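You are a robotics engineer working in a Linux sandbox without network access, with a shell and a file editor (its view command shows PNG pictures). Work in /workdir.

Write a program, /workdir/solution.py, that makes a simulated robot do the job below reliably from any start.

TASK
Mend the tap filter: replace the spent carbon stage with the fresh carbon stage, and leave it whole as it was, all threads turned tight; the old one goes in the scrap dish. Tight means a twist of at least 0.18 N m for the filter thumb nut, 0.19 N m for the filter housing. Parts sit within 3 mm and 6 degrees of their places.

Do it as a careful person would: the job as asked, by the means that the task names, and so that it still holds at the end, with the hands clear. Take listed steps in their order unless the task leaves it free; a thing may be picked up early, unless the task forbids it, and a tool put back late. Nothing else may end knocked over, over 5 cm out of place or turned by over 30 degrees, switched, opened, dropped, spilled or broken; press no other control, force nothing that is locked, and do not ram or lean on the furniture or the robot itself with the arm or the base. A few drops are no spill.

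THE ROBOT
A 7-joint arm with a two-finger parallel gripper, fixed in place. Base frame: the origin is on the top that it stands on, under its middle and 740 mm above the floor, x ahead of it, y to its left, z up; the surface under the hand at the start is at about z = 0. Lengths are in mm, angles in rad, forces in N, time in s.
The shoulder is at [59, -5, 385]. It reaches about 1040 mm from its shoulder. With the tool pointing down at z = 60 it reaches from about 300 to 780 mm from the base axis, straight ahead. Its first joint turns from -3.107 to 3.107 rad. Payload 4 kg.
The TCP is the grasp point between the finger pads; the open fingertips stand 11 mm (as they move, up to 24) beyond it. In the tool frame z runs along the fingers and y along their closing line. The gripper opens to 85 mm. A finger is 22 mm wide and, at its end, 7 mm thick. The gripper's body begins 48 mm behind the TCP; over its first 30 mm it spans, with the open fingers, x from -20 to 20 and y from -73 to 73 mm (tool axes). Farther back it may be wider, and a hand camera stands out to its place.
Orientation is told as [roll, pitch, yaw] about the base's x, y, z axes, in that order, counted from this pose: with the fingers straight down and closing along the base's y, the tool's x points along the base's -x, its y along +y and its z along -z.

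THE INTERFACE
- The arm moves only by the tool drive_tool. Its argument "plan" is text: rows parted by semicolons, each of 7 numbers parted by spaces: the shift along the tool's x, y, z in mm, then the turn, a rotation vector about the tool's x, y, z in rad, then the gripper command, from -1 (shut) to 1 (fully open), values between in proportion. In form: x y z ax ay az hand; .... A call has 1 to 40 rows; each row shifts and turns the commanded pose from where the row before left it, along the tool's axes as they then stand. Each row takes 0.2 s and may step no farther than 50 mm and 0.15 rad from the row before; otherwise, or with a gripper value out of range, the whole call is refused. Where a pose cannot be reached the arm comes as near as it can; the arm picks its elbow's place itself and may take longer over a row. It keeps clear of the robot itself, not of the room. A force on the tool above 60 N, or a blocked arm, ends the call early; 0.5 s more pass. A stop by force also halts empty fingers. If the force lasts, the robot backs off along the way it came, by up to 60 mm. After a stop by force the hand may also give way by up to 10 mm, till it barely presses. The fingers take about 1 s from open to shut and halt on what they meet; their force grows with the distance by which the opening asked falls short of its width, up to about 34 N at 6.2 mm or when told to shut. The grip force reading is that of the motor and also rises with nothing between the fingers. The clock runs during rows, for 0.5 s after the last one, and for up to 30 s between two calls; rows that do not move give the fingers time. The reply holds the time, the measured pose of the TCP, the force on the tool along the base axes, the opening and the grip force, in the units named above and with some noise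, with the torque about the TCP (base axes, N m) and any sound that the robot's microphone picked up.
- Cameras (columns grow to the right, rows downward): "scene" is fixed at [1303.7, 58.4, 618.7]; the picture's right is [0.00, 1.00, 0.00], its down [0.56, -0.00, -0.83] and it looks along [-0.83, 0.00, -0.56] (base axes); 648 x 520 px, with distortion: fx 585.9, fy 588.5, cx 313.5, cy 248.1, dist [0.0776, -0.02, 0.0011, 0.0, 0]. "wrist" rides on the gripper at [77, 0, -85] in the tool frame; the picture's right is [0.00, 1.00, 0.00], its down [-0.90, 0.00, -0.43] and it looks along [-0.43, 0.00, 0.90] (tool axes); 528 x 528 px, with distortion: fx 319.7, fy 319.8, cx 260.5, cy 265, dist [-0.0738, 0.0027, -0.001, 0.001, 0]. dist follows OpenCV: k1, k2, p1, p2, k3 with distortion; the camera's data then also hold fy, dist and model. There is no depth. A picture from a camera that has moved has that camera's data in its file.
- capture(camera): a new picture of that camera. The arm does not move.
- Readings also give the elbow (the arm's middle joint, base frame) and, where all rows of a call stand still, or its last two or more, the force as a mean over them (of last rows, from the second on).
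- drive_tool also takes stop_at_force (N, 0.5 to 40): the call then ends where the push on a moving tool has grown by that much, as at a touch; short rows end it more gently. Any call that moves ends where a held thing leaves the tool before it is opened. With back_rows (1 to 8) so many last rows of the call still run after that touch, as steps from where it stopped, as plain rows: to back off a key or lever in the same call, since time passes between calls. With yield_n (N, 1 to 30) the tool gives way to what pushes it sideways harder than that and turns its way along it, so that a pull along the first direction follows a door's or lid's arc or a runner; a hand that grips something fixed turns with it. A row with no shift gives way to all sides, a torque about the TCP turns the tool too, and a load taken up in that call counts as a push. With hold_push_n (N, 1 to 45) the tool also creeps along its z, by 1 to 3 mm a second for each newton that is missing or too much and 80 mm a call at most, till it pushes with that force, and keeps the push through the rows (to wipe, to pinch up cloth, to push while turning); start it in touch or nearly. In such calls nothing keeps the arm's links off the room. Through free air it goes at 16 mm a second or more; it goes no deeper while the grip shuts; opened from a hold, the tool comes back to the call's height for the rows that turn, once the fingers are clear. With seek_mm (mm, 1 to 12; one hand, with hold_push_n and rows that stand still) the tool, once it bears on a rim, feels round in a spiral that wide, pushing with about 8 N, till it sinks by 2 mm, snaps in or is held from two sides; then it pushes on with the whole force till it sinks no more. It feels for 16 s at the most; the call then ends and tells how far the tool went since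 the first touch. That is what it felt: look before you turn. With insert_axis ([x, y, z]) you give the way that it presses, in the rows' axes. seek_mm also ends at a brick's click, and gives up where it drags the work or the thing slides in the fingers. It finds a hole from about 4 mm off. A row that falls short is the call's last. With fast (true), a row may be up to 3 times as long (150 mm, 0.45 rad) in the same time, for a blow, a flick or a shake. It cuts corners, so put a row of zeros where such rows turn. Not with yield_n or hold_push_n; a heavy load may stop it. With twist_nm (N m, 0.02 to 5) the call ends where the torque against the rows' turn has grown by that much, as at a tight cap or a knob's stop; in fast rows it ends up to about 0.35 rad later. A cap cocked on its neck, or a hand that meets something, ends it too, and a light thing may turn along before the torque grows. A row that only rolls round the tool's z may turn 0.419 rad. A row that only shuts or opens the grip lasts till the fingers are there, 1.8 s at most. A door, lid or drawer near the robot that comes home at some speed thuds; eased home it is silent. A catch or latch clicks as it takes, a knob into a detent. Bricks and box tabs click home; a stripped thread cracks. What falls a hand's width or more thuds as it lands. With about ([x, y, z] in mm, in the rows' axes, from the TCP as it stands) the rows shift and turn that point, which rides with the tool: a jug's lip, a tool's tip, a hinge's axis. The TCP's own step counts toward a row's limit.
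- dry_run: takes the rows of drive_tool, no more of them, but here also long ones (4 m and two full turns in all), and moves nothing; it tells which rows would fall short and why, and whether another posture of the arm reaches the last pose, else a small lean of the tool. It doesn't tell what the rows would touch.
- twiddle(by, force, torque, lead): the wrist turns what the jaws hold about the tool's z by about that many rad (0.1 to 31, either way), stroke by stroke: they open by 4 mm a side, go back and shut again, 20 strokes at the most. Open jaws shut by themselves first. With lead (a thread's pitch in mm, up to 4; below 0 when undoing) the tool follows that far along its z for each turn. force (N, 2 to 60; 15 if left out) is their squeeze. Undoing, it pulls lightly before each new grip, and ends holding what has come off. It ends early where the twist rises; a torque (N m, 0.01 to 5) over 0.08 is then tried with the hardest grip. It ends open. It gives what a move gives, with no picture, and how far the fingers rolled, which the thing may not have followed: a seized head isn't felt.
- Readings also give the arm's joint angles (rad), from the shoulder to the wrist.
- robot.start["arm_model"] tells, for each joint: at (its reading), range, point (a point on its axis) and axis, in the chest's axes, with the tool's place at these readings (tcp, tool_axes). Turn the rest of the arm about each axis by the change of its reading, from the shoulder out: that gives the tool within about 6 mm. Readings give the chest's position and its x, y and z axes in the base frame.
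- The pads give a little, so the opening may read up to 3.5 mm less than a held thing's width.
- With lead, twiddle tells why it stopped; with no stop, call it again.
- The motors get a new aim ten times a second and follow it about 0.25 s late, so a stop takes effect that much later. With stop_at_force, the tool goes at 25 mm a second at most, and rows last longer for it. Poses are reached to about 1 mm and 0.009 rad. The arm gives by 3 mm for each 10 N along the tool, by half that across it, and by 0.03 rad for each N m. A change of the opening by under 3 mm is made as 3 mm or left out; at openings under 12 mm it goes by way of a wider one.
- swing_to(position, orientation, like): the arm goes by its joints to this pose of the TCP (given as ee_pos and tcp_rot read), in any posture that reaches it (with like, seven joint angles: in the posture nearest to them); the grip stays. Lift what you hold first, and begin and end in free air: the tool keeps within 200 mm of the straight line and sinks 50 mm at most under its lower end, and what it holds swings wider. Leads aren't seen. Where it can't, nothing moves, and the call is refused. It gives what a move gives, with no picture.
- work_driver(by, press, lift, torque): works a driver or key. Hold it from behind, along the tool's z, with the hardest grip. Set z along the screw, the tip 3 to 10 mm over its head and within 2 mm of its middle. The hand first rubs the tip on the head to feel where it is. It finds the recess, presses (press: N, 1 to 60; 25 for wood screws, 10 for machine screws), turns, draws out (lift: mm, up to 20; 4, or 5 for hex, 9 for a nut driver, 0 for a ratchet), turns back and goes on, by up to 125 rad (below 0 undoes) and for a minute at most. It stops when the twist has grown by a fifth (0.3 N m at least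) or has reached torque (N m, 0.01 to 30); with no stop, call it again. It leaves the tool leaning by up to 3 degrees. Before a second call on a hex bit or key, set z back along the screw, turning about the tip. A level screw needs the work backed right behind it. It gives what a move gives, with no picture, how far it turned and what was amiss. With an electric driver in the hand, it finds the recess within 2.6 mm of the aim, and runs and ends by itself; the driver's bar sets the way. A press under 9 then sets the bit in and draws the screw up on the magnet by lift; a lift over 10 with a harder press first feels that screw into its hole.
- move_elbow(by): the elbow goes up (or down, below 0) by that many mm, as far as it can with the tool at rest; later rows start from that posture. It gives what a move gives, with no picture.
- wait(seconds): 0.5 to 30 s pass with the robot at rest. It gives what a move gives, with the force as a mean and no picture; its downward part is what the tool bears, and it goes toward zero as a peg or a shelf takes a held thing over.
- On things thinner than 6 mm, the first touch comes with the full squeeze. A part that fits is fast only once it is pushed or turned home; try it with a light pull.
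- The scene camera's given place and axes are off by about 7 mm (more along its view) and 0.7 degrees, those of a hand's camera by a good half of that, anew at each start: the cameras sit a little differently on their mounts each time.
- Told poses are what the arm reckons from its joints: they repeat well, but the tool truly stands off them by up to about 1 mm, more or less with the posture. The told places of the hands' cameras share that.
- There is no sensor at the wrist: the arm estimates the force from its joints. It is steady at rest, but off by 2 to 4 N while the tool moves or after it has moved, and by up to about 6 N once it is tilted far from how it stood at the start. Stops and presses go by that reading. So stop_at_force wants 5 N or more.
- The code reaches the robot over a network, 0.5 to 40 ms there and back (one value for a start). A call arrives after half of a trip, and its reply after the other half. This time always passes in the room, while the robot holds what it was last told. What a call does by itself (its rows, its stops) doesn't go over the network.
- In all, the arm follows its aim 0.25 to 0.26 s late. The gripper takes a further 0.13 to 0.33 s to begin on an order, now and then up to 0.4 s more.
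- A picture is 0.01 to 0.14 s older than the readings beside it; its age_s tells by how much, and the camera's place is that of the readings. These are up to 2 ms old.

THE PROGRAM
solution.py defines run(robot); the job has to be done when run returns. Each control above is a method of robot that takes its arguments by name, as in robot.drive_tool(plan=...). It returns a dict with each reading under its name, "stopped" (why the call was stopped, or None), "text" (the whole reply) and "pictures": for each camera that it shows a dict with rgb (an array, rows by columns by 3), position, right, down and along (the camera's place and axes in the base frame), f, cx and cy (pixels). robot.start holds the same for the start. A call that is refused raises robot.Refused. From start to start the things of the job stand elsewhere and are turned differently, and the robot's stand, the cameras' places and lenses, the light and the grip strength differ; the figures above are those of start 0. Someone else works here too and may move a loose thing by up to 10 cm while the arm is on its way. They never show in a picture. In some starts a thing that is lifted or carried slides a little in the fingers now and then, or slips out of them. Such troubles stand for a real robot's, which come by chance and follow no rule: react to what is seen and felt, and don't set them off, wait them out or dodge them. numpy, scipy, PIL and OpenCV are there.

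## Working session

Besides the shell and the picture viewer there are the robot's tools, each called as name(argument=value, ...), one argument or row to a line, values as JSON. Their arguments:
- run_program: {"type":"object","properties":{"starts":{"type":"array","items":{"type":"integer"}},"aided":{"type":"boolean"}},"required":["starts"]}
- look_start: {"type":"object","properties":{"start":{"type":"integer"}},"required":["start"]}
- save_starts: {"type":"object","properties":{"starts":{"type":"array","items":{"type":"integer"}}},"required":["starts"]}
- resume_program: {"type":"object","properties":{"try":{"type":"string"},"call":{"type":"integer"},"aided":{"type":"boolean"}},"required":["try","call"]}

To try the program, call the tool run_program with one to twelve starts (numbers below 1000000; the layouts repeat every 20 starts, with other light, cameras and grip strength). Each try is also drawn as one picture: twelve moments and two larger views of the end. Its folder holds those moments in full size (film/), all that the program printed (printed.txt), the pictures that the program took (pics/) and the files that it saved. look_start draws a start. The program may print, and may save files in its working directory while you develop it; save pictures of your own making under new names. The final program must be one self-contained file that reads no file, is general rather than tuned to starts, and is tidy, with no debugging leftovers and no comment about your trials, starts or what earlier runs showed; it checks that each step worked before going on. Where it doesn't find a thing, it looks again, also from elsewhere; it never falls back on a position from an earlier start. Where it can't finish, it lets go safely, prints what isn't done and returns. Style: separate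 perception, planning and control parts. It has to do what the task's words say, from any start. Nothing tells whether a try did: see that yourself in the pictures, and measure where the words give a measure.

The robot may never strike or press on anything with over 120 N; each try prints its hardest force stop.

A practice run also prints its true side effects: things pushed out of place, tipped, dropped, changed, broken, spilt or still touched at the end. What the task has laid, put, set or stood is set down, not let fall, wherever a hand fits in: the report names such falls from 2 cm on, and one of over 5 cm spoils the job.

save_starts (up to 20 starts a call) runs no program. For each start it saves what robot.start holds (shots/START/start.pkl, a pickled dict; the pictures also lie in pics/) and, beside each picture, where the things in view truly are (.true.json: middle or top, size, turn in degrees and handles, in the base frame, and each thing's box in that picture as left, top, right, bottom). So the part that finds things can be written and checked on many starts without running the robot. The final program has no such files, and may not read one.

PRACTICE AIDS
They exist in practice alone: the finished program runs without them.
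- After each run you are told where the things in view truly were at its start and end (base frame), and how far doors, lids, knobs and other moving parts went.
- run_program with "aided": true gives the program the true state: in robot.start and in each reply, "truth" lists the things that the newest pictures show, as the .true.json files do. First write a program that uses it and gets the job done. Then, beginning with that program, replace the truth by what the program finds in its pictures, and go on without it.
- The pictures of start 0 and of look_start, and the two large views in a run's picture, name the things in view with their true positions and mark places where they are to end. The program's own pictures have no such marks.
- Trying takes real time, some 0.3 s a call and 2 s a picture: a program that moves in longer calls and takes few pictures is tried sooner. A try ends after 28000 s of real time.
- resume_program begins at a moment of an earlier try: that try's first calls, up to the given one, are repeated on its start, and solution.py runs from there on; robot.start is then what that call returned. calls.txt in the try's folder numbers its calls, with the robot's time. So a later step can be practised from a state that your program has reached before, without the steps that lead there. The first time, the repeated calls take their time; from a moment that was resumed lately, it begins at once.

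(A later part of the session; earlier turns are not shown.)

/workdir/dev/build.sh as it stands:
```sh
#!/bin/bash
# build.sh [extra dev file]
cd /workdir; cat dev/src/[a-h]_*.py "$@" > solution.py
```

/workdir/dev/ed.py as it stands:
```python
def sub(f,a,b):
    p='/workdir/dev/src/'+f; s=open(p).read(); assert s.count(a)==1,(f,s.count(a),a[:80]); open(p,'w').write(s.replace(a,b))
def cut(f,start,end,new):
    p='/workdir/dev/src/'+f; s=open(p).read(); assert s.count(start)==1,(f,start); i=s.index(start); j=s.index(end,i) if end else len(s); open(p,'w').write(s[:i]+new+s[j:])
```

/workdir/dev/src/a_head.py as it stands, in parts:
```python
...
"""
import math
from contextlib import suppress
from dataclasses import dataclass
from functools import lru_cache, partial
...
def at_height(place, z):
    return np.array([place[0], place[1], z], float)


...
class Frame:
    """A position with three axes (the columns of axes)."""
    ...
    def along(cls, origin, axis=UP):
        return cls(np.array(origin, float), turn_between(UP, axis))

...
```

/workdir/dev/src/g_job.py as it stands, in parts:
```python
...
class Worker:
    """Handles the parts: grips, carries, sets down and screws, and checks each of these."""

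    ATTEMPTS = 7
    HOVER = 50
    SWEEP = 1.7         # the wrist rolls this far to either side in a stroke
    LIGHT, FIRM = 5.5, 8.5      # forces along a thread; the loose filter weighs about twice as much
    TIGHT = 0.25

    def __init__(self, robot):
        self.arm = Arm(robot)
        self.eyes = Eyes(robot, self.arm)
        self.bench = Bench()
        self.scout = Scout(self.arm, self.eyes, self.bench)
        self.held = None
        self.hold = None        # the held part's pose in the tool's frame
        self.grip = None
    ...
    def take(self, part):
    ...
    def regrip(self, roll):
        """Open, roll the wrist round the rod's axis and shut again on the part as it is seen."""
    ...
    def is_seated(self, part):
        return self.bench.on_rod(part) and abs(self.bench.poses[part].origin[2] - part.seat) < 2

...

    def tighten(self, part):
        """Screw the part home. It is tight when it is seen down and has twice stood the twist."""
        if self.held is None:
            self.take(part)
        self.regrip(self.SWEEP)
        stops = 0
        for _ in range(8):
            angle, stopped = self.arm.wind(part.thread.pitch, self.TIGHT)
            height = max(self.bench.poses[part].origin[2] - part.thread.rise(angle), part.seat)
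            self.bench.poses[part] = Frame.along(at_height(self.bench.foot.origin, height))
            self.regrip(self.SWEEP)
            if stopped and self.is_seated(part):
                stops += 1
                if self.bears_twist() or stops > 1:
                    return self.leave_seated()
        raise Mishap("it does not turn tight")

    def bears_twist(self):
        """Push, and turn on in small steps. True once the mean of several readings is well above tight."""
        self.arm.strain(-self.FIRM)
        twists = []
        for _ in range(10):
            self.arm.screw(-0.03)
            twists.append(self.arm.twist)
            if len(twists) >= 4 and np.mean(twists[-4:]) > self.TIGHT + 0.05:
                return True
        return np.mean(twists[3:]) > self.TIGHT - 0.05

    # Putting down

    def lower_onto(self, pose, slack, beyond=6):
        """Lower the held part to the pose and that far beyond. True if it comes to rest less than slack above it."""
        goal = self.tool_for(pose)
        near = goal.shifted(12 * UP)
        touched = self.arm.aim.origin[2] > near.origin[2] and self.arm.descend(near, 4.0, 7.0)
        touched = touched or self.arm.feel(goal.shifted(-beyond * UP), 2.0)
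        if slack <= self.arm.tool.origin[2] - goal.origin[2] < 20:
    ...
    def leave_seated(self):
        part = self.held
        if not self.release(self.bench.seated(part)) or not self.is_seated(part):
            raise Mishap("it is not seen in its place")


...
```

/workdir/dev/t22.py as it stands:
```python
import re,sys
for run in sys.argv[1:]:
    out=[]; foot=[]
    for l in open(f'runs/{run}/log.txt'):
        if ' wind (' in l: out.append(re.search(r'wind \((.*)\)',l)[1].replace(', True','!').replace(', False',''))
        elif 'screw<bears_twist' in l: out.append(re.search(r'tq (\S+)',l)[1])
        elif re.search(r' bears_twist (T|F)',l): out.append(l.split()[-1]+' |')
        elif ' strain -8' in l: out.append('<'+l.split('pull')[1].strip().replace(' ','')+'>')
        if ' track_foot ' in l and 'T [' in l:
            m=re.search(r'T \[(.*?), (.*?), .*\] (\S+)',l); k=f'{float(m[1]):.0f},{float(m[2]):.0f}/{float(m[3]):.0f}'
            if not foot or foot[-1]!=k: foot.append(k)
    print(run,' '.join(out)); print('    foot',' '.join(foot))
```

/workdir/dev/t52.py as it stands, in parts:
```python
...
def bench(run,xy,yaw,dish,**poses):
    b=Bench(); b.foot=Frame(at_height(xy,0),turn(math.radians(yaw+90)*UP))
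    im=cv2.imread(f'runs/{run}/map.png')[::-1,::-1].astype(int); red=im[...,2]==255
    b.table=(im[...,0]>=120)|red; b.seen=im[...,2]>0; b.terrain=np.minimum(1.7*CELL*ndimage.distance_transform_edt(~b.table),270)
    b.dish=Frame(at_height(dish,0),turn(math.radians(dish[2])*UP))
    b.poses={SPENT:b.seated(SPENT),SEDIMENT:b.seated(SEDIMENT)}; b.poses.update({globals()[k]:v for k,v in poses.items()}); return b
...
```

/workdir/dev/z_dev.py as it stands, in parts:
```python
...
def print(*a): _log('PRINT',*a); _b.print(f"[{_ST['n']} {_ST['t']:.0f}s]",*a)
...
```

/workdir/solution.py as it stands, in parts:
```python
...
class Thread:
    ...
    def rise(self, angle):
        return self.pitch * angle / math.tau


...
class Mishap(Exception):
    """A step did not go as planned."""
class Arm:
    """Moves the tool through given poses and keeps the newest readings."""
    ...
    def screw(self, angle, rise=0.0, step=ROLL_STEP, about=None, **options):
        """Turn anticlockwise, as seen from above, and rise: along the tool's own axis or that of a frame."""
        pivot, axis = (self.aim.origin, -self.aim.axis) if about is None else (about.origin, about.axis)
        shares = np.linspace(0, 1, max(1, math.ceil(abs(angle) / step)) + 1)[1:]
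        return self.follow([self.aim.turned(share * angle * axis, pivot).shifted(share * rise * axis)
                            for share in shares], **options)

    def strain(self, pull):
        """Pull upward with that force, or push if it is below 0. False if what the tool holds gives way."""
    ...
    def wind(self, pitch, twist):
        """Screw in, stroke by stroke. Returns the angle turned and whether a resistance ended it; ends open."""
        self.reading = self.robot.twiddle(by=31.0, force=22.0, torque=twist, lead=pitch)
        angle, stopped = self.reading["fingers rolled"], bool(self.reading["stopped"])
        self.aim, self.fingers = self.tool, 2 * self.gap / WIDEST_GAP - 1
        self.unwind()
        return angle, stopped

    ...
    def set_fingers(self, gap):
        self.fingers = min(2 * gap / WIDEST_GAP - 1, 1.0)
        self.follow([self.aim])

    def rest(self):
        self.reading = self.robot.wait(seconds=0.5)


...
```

View /workdir/runs/043_start700/film.png

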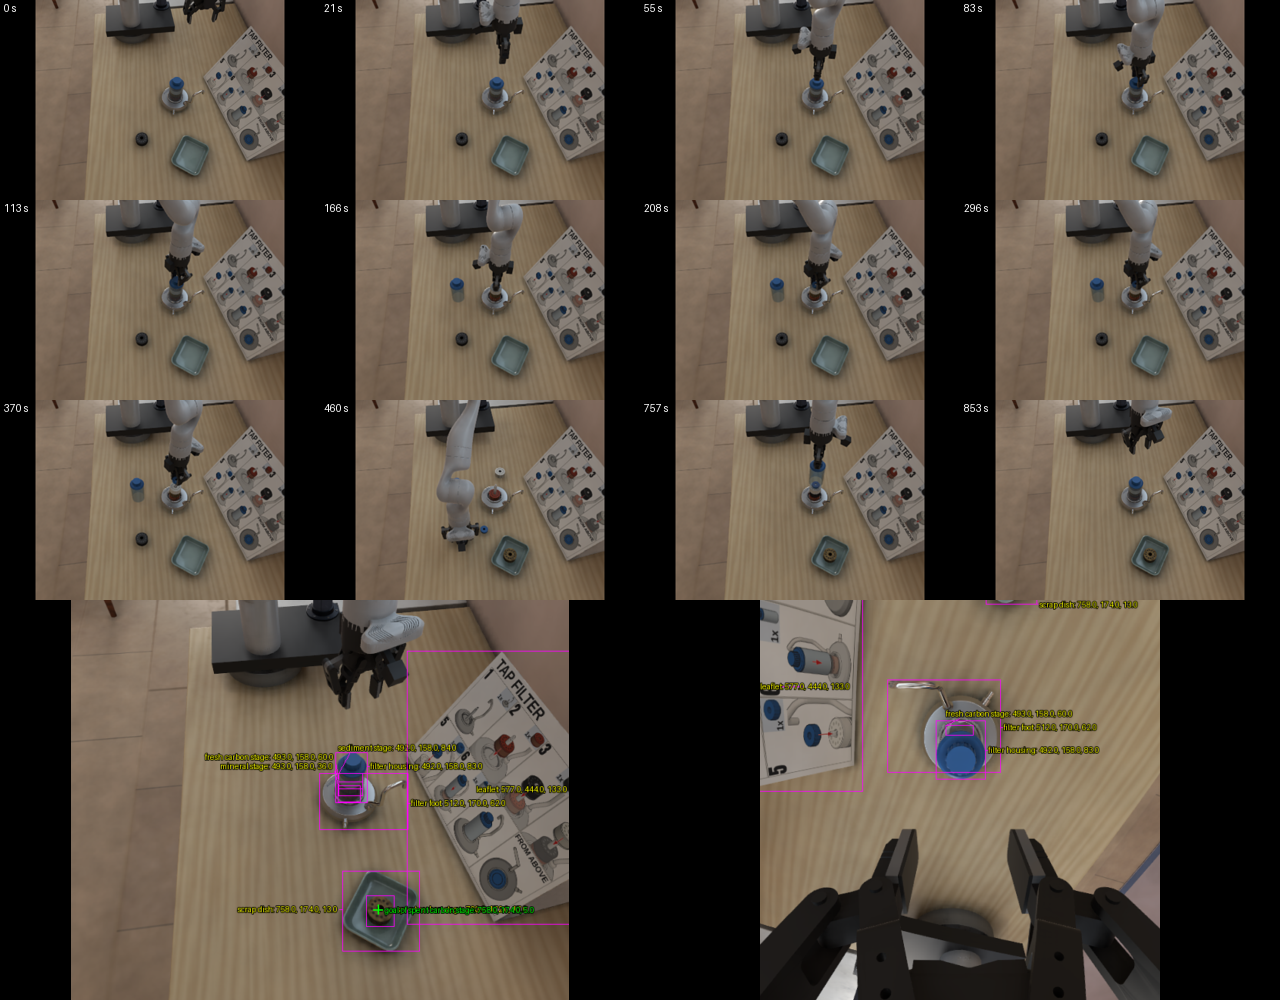

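```bash
cd /workdir; sed -n 385,420p runs/043_start700/calls.txt; ls runs/043_start700/pics | grep png | tr '\n' ' '; cat dev/z_dev.py | head -70
```

```text
385 552.7 s drive_tool
386 554.8 s drive_tool
387 558.5 s drive_tool
388 559.6 s wait
389 559.6 s capture
390 560.4 s drive_tool
391 561.9 s drive_tool
392 562.9 s wait
393 631.0 s twiddle
394 633.2 s drive_tool
395 634.4 s drive_tool
396 638.6 s drive_tool
397 639.6 s wait
398 639.6 s capture
399 640.4 s drive_tool
400 641.8 s drive_tool
401 642.8 s wait
402 718.5 s twiddle
403 720.0 s drive_tool
404 721.2 s drive_tool
405 724.8 s drive_tool
406 725.8 s wait
407 725.8 s capture
408 726.6 s drive_tool
409 728.6 s drive_tool
410 729.7 s wait
411 730.6 s drive_tool
412 731.5 s drive_tool
413 732.4 s drive_tool
414 733.1 s drive_tool
415 733.8 s drive_tool
416 734.5 s drive_tool
417 735.4 s drive_tool
418 736.1 s drive_tool
419 737.6 s drive_tool
420 739.1 s drive_tool
000_scene.png 000_wrist.png 004_scene.png 007_wrist.png 011_wrist.png 015_wrist.png 019_wrist.png 023_wrist.png 027_wrist.png 031_wrist.png 032_scene.png 035_wrist.png 036_scene.png 039_wrist.png 045_wrist.png 050_wrist.png 054_wrist.png 068_wrist.png 081_wrist.png 098_wrist.png 113_wrist.png 121_wrist.png 126_wrist.png 131_wrist.png 136_wrist.png 152_wrist.png 165_wrist.png 176_wrist.png 191_wrist.png 202_wrist.png 213_wrist.png 224_wrist.png 237_wrist.png 249_wrist.png 260_wrist.png 271_wrist.png 285_wrist.png 292_wrist.png 297_wrist.png 302_wrist.png 306_wrist.png 310_wrist.png 317_wrist.png 323_wrist.png 327_wrist.png 331_wrist.png 336_wrist.png 343_wrist.png 349_wrist.png 354_wrist.png 358_wrist.png 362_wrist.png 371_wrist.png 377_wrist.png 381_wrist.png 385_wrist.png 389_wrist.png 397_wrist.png 403_wrist.png 407_wrist.png 411_wrist.png 415_wrist.png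 431_wrist.png 441_wrist.png 451_wrist.png 466_wrist.png 470_wrist.png 474_wrist.png 478_wrist.png 483_wrist.png 498_wrist.png 508_wrist.png 520_wrist.png 

# ======== development hooks (not part of the final file) ========
import json as _json, sys as _sys, traceback as _tb, pickle as _pk, builtins as _b
_LOG=[]; _PICS=[]; _T={}; _ST={'t':0,'n':0}
def _log(*a): _LOG.append(f"{_ST['n']:4d} {_ST['t']:6.1f} "+' '.join(str(x) for x in a))
def _r(v,n=1): return np.round(np.asarray(v,float),n).tolist()
def print(*a): _log('PRINT',*a); _b.print(f"[{_ST['n']} {_ST['t']:.0f}s]",*a)
def _who():
    f=_sys._getframe(2); out=[]
    while f and len(out)<3:
        n=f.f_code.co_name
        if n not in ('follow','w','run','_run','call','bring','persist','<lambda>'): out.append(n)
        f=f.f_back
    return '<'.join(out)
class _Robot:
    def __init__(s,r): s._r=r; s.start=r.start; s.Refused=r.Refused; s.last=r.start
    def __getattr__(s,name):
        f=getattr(s._r,name)
        def call(**k):
            try: rep=f(**k)
            except s.Refused as e: _log('REFUSED',name,_who(),str(e)[:300],str(k)[:200]); raise
            _ST['n']+=1
            for t in rep.get('truth') or []: _T[t['name']]=t
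            if 'ee_pos' in rep:
                s.last=rep; _ST['t']=rep['time_s']; q=rep['joint angles']
                extra=[l[:140] for l in rep['text'].split('\n') if l.startswith(('out of','sound','stopped','the tool'))]
                _log(name[:5],_who(),'p',rep['ee_pos'],'r',rep['tcp_rot'],'F',_r(rep.get('mean force',rep['ft_force'])),'tq',rep['wrist_torque'][2],'g',rep['finger_gap'],'j',_r([q[2],q[6]]),{a:b for a,b in k.items() if a not in('plan','seconds','position','orientation','like')} or '',*extra)
            else:
                l=s.last; _PICS.append(dict(n=_ST['n'],who=_who(),cam=k.get('camera'),p=l['ee_pos'],rpy=l['tcp_rot'],gap=l['finger_gap'],truth=dict(_T))); _log('PIC',len(_PICS)-1,_who())
            return rep
        return call
_NAMES={'housing':'filter housing','thumb nut':'filter thumb nut'}
def _wrapf(name,fmt):
    f=globals()[name]
    def w(*a,**k):
        r=f(*a,**k); _log('  '+name,fmt(r,*a)); return r
    globals()[name]=w
def _wrapm(cls,name,fmt):
    f=getattr(cls,name)
    def w(s,*a,**k):
        r=f(s,*a,**k); _log('  '+name,fmt(s,r,*a)); return r
    setattr(cls,name,w)
def _tr(part):
    t=_T.get(_NAMES.get(part.name,part.name)); return '' if not t else f"T {t['centre']} tilt {t['tilt']} yaw {t['yaw']}"
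def _th(part,tool):
    t=_T.get(_NAMES.get(part.name,part.name)); return '' if not t else f"TH {_r(tool.to_local(np.array(t['centre'])-part.shape.height/2*UP))}"
def _fr(f): return f'{_r(f.origin)} ax {_r(f.axis,3)}'
_wrapf('calibrate',lambda r,*a:f'{r.support:.2f} {_r(r.pose.origin)} {_r(r.mount,4)}')
_wrapf('fit_held',lambda r,v,p,h:f'{p.name} slid={np.linalg.norm(r.pose.origin-h.origin)>0.01} {r.support:.2f} {_fr(r.pose)} was {_r(h.origin)} {_tr(p)} {_th(p,v.tool)}')
_wrapf('find_spout',lambda r,*a:round(math.degrees(math.atan2(r.axes[1,0],r.axes[0,0]))-90)%360)
_wrapf('find_dish',lambda r,*a:r and _r(r.origin))
_wrapf('shows_dish',lambda r,v,d,h:f'{r}')
_wrapm(Scout,'candidates',lambda s,r,p,v:f'{p.name} '+'; '.join(f'{l:.2f} {_fr(q)}' for l,q in r[:3])+' '+_tr(p))
_f0=fit_foot
def fit_foot(*a):
    r=_f0(*a); _ST['foot']=r.support; return r
_l0=likeness
def likeness(v,p,f):
    r=_l0(v,p,f); _ST['like']=(round(r,2),round(f.support,2)); return r
_wrapm(Scout,'track_foot',lambda s,r,*a:f"{_ST['foot']:.2f} {_r(s.bench.foot.origin)} T {_T.get('mineral stage',{}).get('centre')} {_T.get('filter foot',{}).get('yaw')}")
_wrapm(Scout,'track',lambda s,r,p,v:f"{p.name} {r} {_ST.get('like')} {_fr(s.bench.poses[p])} {_tr(p)}")
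_wrapm(Arm,'strain',lambda s,r,p:f'{p} {r} pull {s.pull:.1f} idle {_r(s.idle,2)}')
_wrapm(Worker,'bears_twist',lambda s,r:r)
_wrapm(Arm,'wind',lambda s,r,*a:r)
_wrapm(Worker,'take',lambda s,r,p:_fr(s.hold))
_wrapm(Worker,'lower_onto',lambda s,r,g,*sl:f'{r} goal {_r(g.origin)} at {_r(s.arm.tool.carry(s.hold).origin)}')
_wrapf('plan_grip',lambda r,b,p,roll:r and f'{p.name} lean {_r(lean_of(r[0]),2)} roll {roll_of(r[0]):.1f} h {r[1].height}')
_wrapm(Scout,'confirm',lambda s,r,p,q:f"{p.name} {r} {_ST.get('like')} "+(f"mid {_r(p.middle(s.bench.poses[p]))} tilt {math.degrees(s.bench.poses[p].tilt):.0f} " if r else '')+_tr(p))
_i0=Worker.__init__
```

```bash
cd /workdir; cp solution.py dev/final_043.py
cat > dev/t43.py <<'E'
import sys,glob,os,json,cv2,numpy as np
tiles=[]
for run in sys.argv[1:]:
    calls=[l.split() for l in open(f'runs/{run}/calls.txt') if l[0].isdigit()]
    names=[c[3] for c in calls]
    tw=[i for i,n in enumerate(names) if n=='twiddle']
    ends=[i for k,i in enumerate(tw) if k==len(tw)-1 or tw[k+1]-i>35]
    out=[]
    for i in ends:
        caps=[j for j in range(i,len(names)) if names[j]=='capture'][:2]
        out.append(caps[1]+1-4)
        if len(out)==1:
            k=sum(n=='capture' for n in names[:caps[1]+1])
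            pics=sorted(p for p in glob.glob(f'runs/{run}/pics/*.png') if '/000_' not in p)
            im=cv2.imread(pics[k-1]); t=cv2.resize(im[170:430,130:390],(300,300))
            cv2.putText(t,run[4:],(5,20),0,0.6,(0,255,255),2); tiles.append(t)
    print(run,'twiddles',[i+1 for i in tw],'last turning call',out)
while len(tiles)%4: tiles.append(np.zeros_like(tiles[0]))
cv2.imwrite('dev/nuts.png',np.vstack([np.hstack(tiles[i:i+4]) for i in range(0,len(tiles),4)]))
E
python3 dev/t43.py $(cd runs; ls -d 043_*)
cat > dev/z_tight.py <<'E'


def run(robot):
    arm = Arm(robot)
    arm.fingers = -1
    name = 'filter thumb nut' if arm.gap < 33.5 else 'filter housing'
    def state():
        ts = []
        for _ in range(8):
            arm.rest(); ts.append(arm.reading['wrist_torque'][2])
        T = {t['name']: t for t in robot.capture(camera='wrist').get('truth') or []}
        yaw = lambda n: T.get(n, {}).get('yaw')
        return f"tq {np.mean(ts):+.2f} part {yaw(name)} foot {yaw('filter foot')}"
    print(name, 'z', arm.reading['ee_pos'][2], state())
    arm.set_fingers(arm.gap + 13); print('open  ', state())
    arm.set_fingers(0); print('shut  ', state())
    for k in range(10):
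        arm.screw(-0.02); print(f'{-0.02*(k+1):+.2f} ', state())
E
dev/build.sh dev/z_tight.py
```

```text
043_start700 twiddles [393, 402, 457] last turning call [418, 470]
043_start701 twiddles [389, 398, 449] last turning call [413, 465]
043_start702 twiddles [396, 405, 456] last turning call [419, 470]
043_start703 twiddles [388, 397, 455] last turning call [415, 469]
043_start704 twiddles [402, 411, 420, 475] last turning call [437, 489]
043_start705 twiddles [382, 391, 454] last turning call [405, 467]
043_start706 twiddles [383, 392, 446] last turning call [407, 460]
043_start707 twiddles [421, 430, 451, 512] last turning call [472, 526]
043_start708 twiddles [403, 412, 421, 477] last turning call [439, 494]
043_start709 twiddles [402, 411, 434, 494] last turning call [455, 510]
043_start710 twiddles [432, 441, 492] last turning call [455, 506]
043_start711 twiddles [404, 413, 468] last turning call [431, 484]
```

View /workdir/dev/nuts.png

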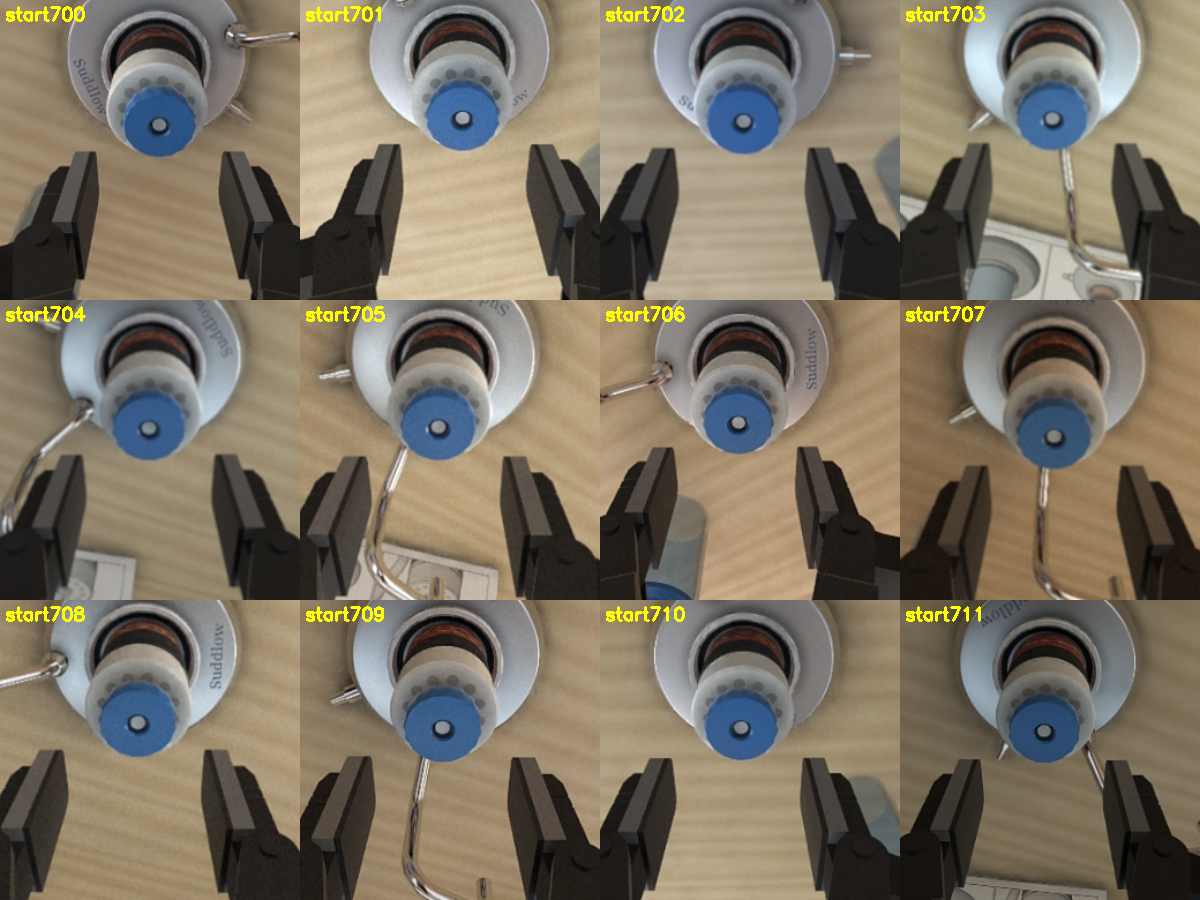

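resume_program(
  try="043_start700",
  call=418,
  aided=true,
)

```text
start 700: the program ran to its end; ended at 852 s after 129 calls; force stops 0; side effects: filter sieve is still touched; filter nut is still touched; picture: runs/044_start700/film.png
truly, at the start (base frame, mm): filter foot middle [514.0, 173.0, 62.0], turned -48.0 degrees; mineral stage middle [495.0, 160.0, 36.0], turned -48.0 degrees; fresh carbon stage middle [672.0, -2.0, 12.0], turned -101.0 degrees; sediment stage middle [495.0, 160.0, 84.0], turned -48.0 degrees; filter housing middle [495.0, 160.0, 83.0], turned -48.0 degrees; spent carbon stage middle [495.0, 160.0, 60.0], turned -48.0 degrees; filter scrap top [758.0, 174.0, 5.0], turned -36.0 degrees; leaflet middle [577.0, 444.0, 133.0], turned 9.0 degrees
truly, at the end (base frame, mm): filter foot middle [512.0, 170.0, 62.0], turned -50.0 degrees; mineral stage middle [493.0, 158.0, 36.0], turned -50.0 degrees; fresh carbon stage middle [493.0, 158.0, 60.0], turned 153.0 degrees; sediment stage middle [492.0, 158.0, 84.0], turned -50.0 degrees; filter thumb nut middle [492.0, 158.0, 103.0], turned -80.0 degrees; filter housing middle [461.0, -1.0, 59.0], turned 10.0 degrees; spent carbon stage middle [760.0, 172.0, 17.0], turned -35.0 degrees; filter scrap top [758.0, 174.0, 5.0], turned -36.0 degrees; scrap dish middle [758.0, 174.0, 13.0], turned -36.0 degrees; leaflet middle [577.0, 444.0, 133.0], turned 9.0 degrees
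filter thumb nut z 120.6 tq +0.42 part -65.0 foot -50.0
open   tq +0.18 part -65.0 foot -50.0
shut   tq +0.08 part -65.0 foot -50.0
-0.02  tq +0.30 part -66.0 foot -50.0
-0.04  tq +0.31 part -68.0 foot -50.0
-0.06  tq +0.27 part -69.0 foot -50.0
-0.08  tq +0.20 part -71.0 foot -50.0
-0.10  tq +0.18 part -73.0 foot -50.0
-0.12  tq +0.35 part -74.0 foot -50.0
-0.14  tq +0.38 part -76.0 foot -50.0
-0.16  tq +0.34 part -77.0 foot -50.0
-0.18  tq +0.11 part -79.0 foot -50.0
-0.20  tq +0.16 part -80.0 foot -50.0
```

resume_program(
  try="043_start705",
  call=467,
  aided=true,
)

```text
start 705: the program ran to its end; ended at 949 s after 129 calls; force stops 0; side effects: filter housing is still touched; picture: runs/045_start705/film.png
truly, at the start (base frame, mm): filter foot middle [416.0, 183.0, 62.0], turned -175.0 degrees; mineral stage middle [417.0, 205.0, 36.0], turned -175.0 degrees; fresh carbon stage middle [268.0, 337.0, 12.0], turned 63.0 degrees; sediment stage middle [417.0, 205.0, 84.0], turned -175.0 degrees; filter housing middle [417.0, 205.0, 83.0], turned -175.0 degrees; spent carbon stage middle [417.0, 205.0, 60.0], turned -175.0 degrees; filter scrap top [189.0, 194.0, 5.0], turned -180.0 degrees; scrap dish middle [189.0, 194.0, 13.0], turned -180.0 degrees
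truly, at the end (base frame, mm): filter foot middle [415.0, 183.0, 62.0], turned -176.0 degrees; mineral stage middle [417.0, 206.0, 36.0], turned -176.0 degrees; fresh carbon stage middle [417.0, 207.0, 60.0], turned 92.0 degrees; sediment stage middle [417.0, 206.0, 84.0], turned -162.0 degrees; filter housing middle [417.0, 206.0, 83.0], turned -102.0 degrees; spent carbon stage middle [189.0, 194.0, 17.0], turned 168.0 degrees; filter scrap top [189.0, 194.0, 5.0], turned -180.0 degrees; scrap dish middle [189.0, 194.0, 13.0], turned -180.0 degrees; leaflet middle [381.0, -86.0, 133.0], turned -168.0 degrees
filter housing z 149.9 tq +0.19 part -100.0 foot -175.0
open   tq -0.12 part -100.0 foot -175.0
shut   tq -0.10 part -100.0 foot -175.0
-0.02  tq +0.10 part -101.0 foot -175.0
-0.04  tq +0.42 part -101.0 foot -175.0
-0.06  tq +0.35 part -101.0 foot -175.0
-0.08  tq +0.32 part -101.0 foot -175.0
-0.10  tq +0.39 part -101.0 foot -176.0
-0.12  tq +0.47 part -101.0 foot -176.0
-0.14  tq +0.51 part -101.0 foot -176.0
-0.16  tq +0.65 part -102.0 foot -176.0
-0.18  tq +0.65 part -102.0 foot -176.0
-0.20  tq +0.65 part -102.0 foot -176.0
```

```bash
cd /workdir
cat > dev/z_tight.py <<'E'


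def run(robot):
    arm = Arm(robot)
    arm.fingers = -1
    name = 'filter thumb nut' if arm.gap < 33.5 else 'filter housing'
    def yaws():
        T = {t['name']: t for t in robot.capture(camera='wrist').get('truth') or []}
        yaw = lambda n: T.get(n, {}).get('yaw')
        return f"part {yaw(name)} sed {yaw('sediment stage')} foot {yaw('filter foot')} tool {math.degrees(arm.reading['tcp_rot'][2]):.0f} j7 {arm.reading['joint angles'][6]} Fz {arm.reading['ft_force'][2]} gap {arm.gap}"
    def sweep(step, blocks, n=8):
        for b in range(blocks):
            ts = []
            for k in range(n):
                arm.screw(step); ts.append(arm.reading['wrist_torque'][2])
            print(f'{step*n*(b+1):+.2f} tq {np.mean(ts):+.2f} sd {np.std(ts):.2f}', yaws())
    print(name, yaws())
    gap = arm.gap
    arm.set_fingers(gap + 13); print('open'); sweep(0.02, 2); sweep(-0.02, 2)
    arm.set_fingers(0); print('shut, on')
    sweep(-0.02, 10)
    print('back'); sweep(0.03, 12)
E
dev/build.sh dev/z_tight.py
```

```text
(no output)
```

resume_program(
  try="043_start700",
  call=418,
  aided=true,
)

```text
start 700: the program ran to its end; ended at 888 s after 237 calls; force stops 0; side effects: filter sieve is still touched; filter nut is still touched; picture: runs/046_start700/film.png
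truly, at the start (base frame, mm): filter foot middle [514.0, 173.0, 62.0], turned -48.0 degrees; mineral stage middle [495.0, 160.0, 36.0], turned -48.0 degrees; fresh carbon stage middle [672.0, -2.0, 12.0], turned -101.0 degrees; sediment stage middle [495.0, 160.0, 84.0], turned -48.0 degrees; filter housing middle [495.0, 160.0, 83.0], turned -48.0 degrees; spent carbon stage middle [495.0, 160.0, 60.0], turned -48.0 degrees; filter scrap top [758.0, 174.0, 5.0], turned -36.0 degrees; leaflet middle [577.0, 444.0, 133.0], turned 9.0 degrees
truly, at the end (base frame, mm): filter foot middle [512.0, 170.0, 62.0], turned -50.0 degrees; mineral stage middle [493.0, 158.0, 36.0], turned -49.0 degrees; fresh carbon stage middle [493.0, 158.0, 60.0], turned 157.0 degrees; sediment stage middle [493.0, 157.0, 84.0], turned -41.0 degrees; filter thumb nut middle [492.0, 158.0, 104.0], turned 30.0 degrees; filter housing middle [461.0, -1.0, 59.0], turned 10.0 degrees; spent carbon stage middle [760.0, 172.0, 17.0], turned -35.0 degrees; filter scrap top [758.0, 174.0, 5.0], turned -36.0 degrees; scrap dish middle [758.0, 174.0, 13.0], turned -36.0 degrees; leaflet middle [577.0, 444.0, 133.0], turned 9.0 degrees
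filter thumb nut part -64.0 sed -50.0 foot -50.0 tool -70 j7 1.066 Fz 10.8 gap 31.6
open
+0.16 tq +0.03 sd 0.10 part -64.0 sed -50.0 foot -50.0 tool -62 j7 1.185 Fz 2.5 gap 45.1
+0.32 tq +0.01 sd 0.12 part -64.0 sed -50.0 foot -50.0 tool -53 j7 1.306 Fz 1.5 gap 45.1
-0.16 tq -0.05 sd 0.06 part -64.0 sed -50.0 foot -50.0 tool -62 j7 1.182 Fz 3.7 gap 45.6
-0.32 tq -0.03 sd 0.06 part -64.0 sed -50.0 foot -50.0 tool -71 j7 1.058 Fz 1.4 gap 45.1
shut, on
-0.16 tq +0.26 sd 0.08 part -72.0 sed -50.0 foot -50.0 tool -79 j7 0.948 Fz 10.4 gap 31.6
-0.32 tq +0.38 sd 0.09 part -81.0 sed -50.0 foot -50.0 tool -88 j7 0.831 Fz 9.0 gap 31.6
-0.48 tq +0.44 sd 0.07 part -90.0 sed -50.0 foot -50.0 tool -98 j7 0.714 Fz 9.3 gap 31.6
-0.64 tq +0.48 sd 0.08 part -99.0 sed -50.0 foot -50.0 tool -107 j7 0.597 Fz 10.7 gap 31.6
-0.80 tq +0.43 sd 0.12 part -105.0 sed -50.0 foot -50.0 tool -116 j7 0.482 Fz 8.7 gap 31.6
-0.96 tq +0.50 sd 0.06 part -106.0 sed -50.0 foot -50.0 tool -125 j7 0.363 Fz 6.8 gap 31.6
-1.12 tq +0.30 sd 0.11 part -106.0 sed -51.0 foot -50.0 tool -135 j7 0.248 Fz 8.0 gap 30.8
-1.28 tq +0.47 sd 0.15 part -111.0 sed -51.0 foot -50.0 tool -144 j7 0.134 Fz 8.1 gap 31.3
-1.44 tq +0.38 sd 0.18 part -119.0 sed -51.0 foot -50.0 tool -153 j7 0.019 Fz 7.3 gap 31.3
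-1.60 tq +0.47 sd 0.16 part -125.0 sed -51.0 foot -50.0 tool -162 j7 -0.091 Fz 8.5 gap 31.6
back
+0.24 tq -0.34 sd 0.17 part -122.0 sed -51.0 foot -50.0 tool -150 j7 0.054 Fz 8.9 gap 30.8
+0.48 tq -0.40 sd 0.14 part -109.0 sed -51.0 foot -50.0 tool -136 j7 0.229 Fz 7.3 gap 31.3
+0.72 tq -0.40 sd 0.08 part -96.0 sed -51.0 foot -50.0 tool -122 j7 0.401 Fz 9.4 gap 31.3
+0.96 tq -0.35 sd 0.08 part -82.0 sed -50.0 foot -50.0 tool -109 j7 0.576 Fz 8.1 gap 31.3
+1.20 tq -0.14 sd 0.08 part -68.0 sed -50.0 foot -50.0 tool -94 j7 0.757 Fz 11.5 gap 31.3
+1.44 tq -0.15 sd 0.07 part -54.0 sed -50.0 foot -50.0 tool -81 j7 0.935 Fz 8.1 gap 31.3
+1.68 tq -0.12 sd 0.09 part -40.0 sed -50.0 foot -50.0 tool -67 j7 1.117 Fz 10.0 gap 31.3
+1.92 tq -0.14 sd 0.09 part -26.0 sed -50.0 foot -50.0 tool -53 j7 1.302 Fz 9.1 gap 31.3
+2.16 tq -0.06 sd 0.07 part -12.0 sed -47.0 foot -50.0 tool -39 j7 1.492 Fz 10.0 gap 31.3
+2.40 tq -0.04 sd 0.14 part 2.0 sed -43.0 foot -50.0 tool -26 j7 1.679 Fz 9.4 gap 31.3
+2.64 tq -0.04 sd 0.06 part 16.0 sed -42.0 foot -50.0 tool -12 j7 1.881 Fz 9.2 gap 31.3
+2.88 tq -0.01 sd 0.06 part 30.0 sed -41.0 foot -50.0 tool 2 j7 2.08 Fz 10.6 gap 31.3
```

```bash
cd /workdir; cat > /tmp/e.py <<'E'
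import sys; sys.path.insert(0,'dev')
from ed import *
sub('g_job.py','''    TIGHT = 0.25
''','''    TIGHT, AMPLE = 0.25, 0.35   # twists in N m, with a margin for the roughness of their reading
''')
cut('g_job.py','    def tighten(self, part):','    # Putting down','''    def tighten(self, part):
        """Screw the part home. It is tight when it is seen down and stands the twist."""
        if self.held is None:
            self.take(part)
        self.regrip(self.SWEEP)
        for _ in range(8):
            angle, stopped = self.arm.wind(part.thread.pitch, self.TIGHT)
            height = max(self.bench.poses[part].origin[2] - part.thread.rise(angle), part.seat)
            self.bench.poses[part] = Frame.along(at_height(self.bench.foot.origin, height))
            self.regrip(self.SWEEP)
            twist = self.turn_firmly() if stopped and self.is_seated(part) else 0.0
            if twist > self.TIGHT:
                print(f"{part.name.capitalize()}: tight at {twist:.2f} N m.")
                return self.leave_seated()
        raise Mishap("it does not turn tight")

    def turn_firmly(self):
        """Push, and turn on in small steps till the twist is ample. Returns the mean of its last readings."""
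        self.arm.strain(-self.FIRM)
        twists = deque(maxlen=7)
        for _ in range(24):
            self.arm.screw(-0.03)
            twists.append(self.arm.twist)
            if len(twists) == twists.maxlen and np.mean(twists) > self.AMPLE:
                break
        return np.mean(twists)

''')
sub('a_head.py','import math\n','import math\nfrom collections import deque\n')
E
python3 /tmp/e.py; sed -i "s/bears_twist/turn_firmly/" dev/z_dev.py; sed -i "s/bears_twist (T|F)/turn_firmly [-0-9]/; s/bears_twist/turn_firmly/g" dev/t22.py
dev/build.sh; python3 -c "import solution; print('ok')"; diff dev/final_043.py solution.py; awk 'length>120' solution.py | wc -l
```

```text
ok
7a8
> from collections import deque
1398c1399
<     TIGHT = 0.25
---
>     TIGHT, AMPLE = 0.25, 0.35   # twists in N m, with a margin for the roughness of their reading
1607c1608
<         """Screw the part home. It is tight when it is seen down and has twice stood the twist."""
---
>         """Screw the part home. It is tight when it is seen down and stands the twist."""
1611d1611
<         stops = 0
1617,1620c1617,1620
<             if stopped and self.is_seated(part):
<                 stops += 1
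<                 if self.bears_twist() or stops > 1:
<                     return self.leave_seated()
---
>             twist = self.turn_firmly() if stopped and self.is_seated(part) else 0.0
>             if twist > self.TIGHT:
>                 print(f"{part.name.capitalize()}: tight at {twist:.2f} N m.")
>                 return self.leave_seated()
1623,1624c1623,1624
<     def bears_twist(self):
<         """Push, and turn on in small steps. True once the mean of several readings is well above tight."""
---
>     def turn_firmly(self):
>         """Push, and turn on in small steps till the twist is ample. Returns the mean of its last readings."""
1626,1627c1626,1627
<         twists = []
<         for _ in range(10):
---
>         twists = deque(maxlen=7)
>         for _ in range(24):
1630,1632c1630,1632
<             if len(twists) >= 4 and np.mean(twists[-4:]) > self.TIGHT + 0.05:
<                 return True
<         return np.mean(twists[3:]) > self.TIGHT - 0.05
---
>             if len(twists) == twists.maxlen and np.mean(twists) > self.AMPLE:
>                 break
>         return np.mean(twists)
0
```

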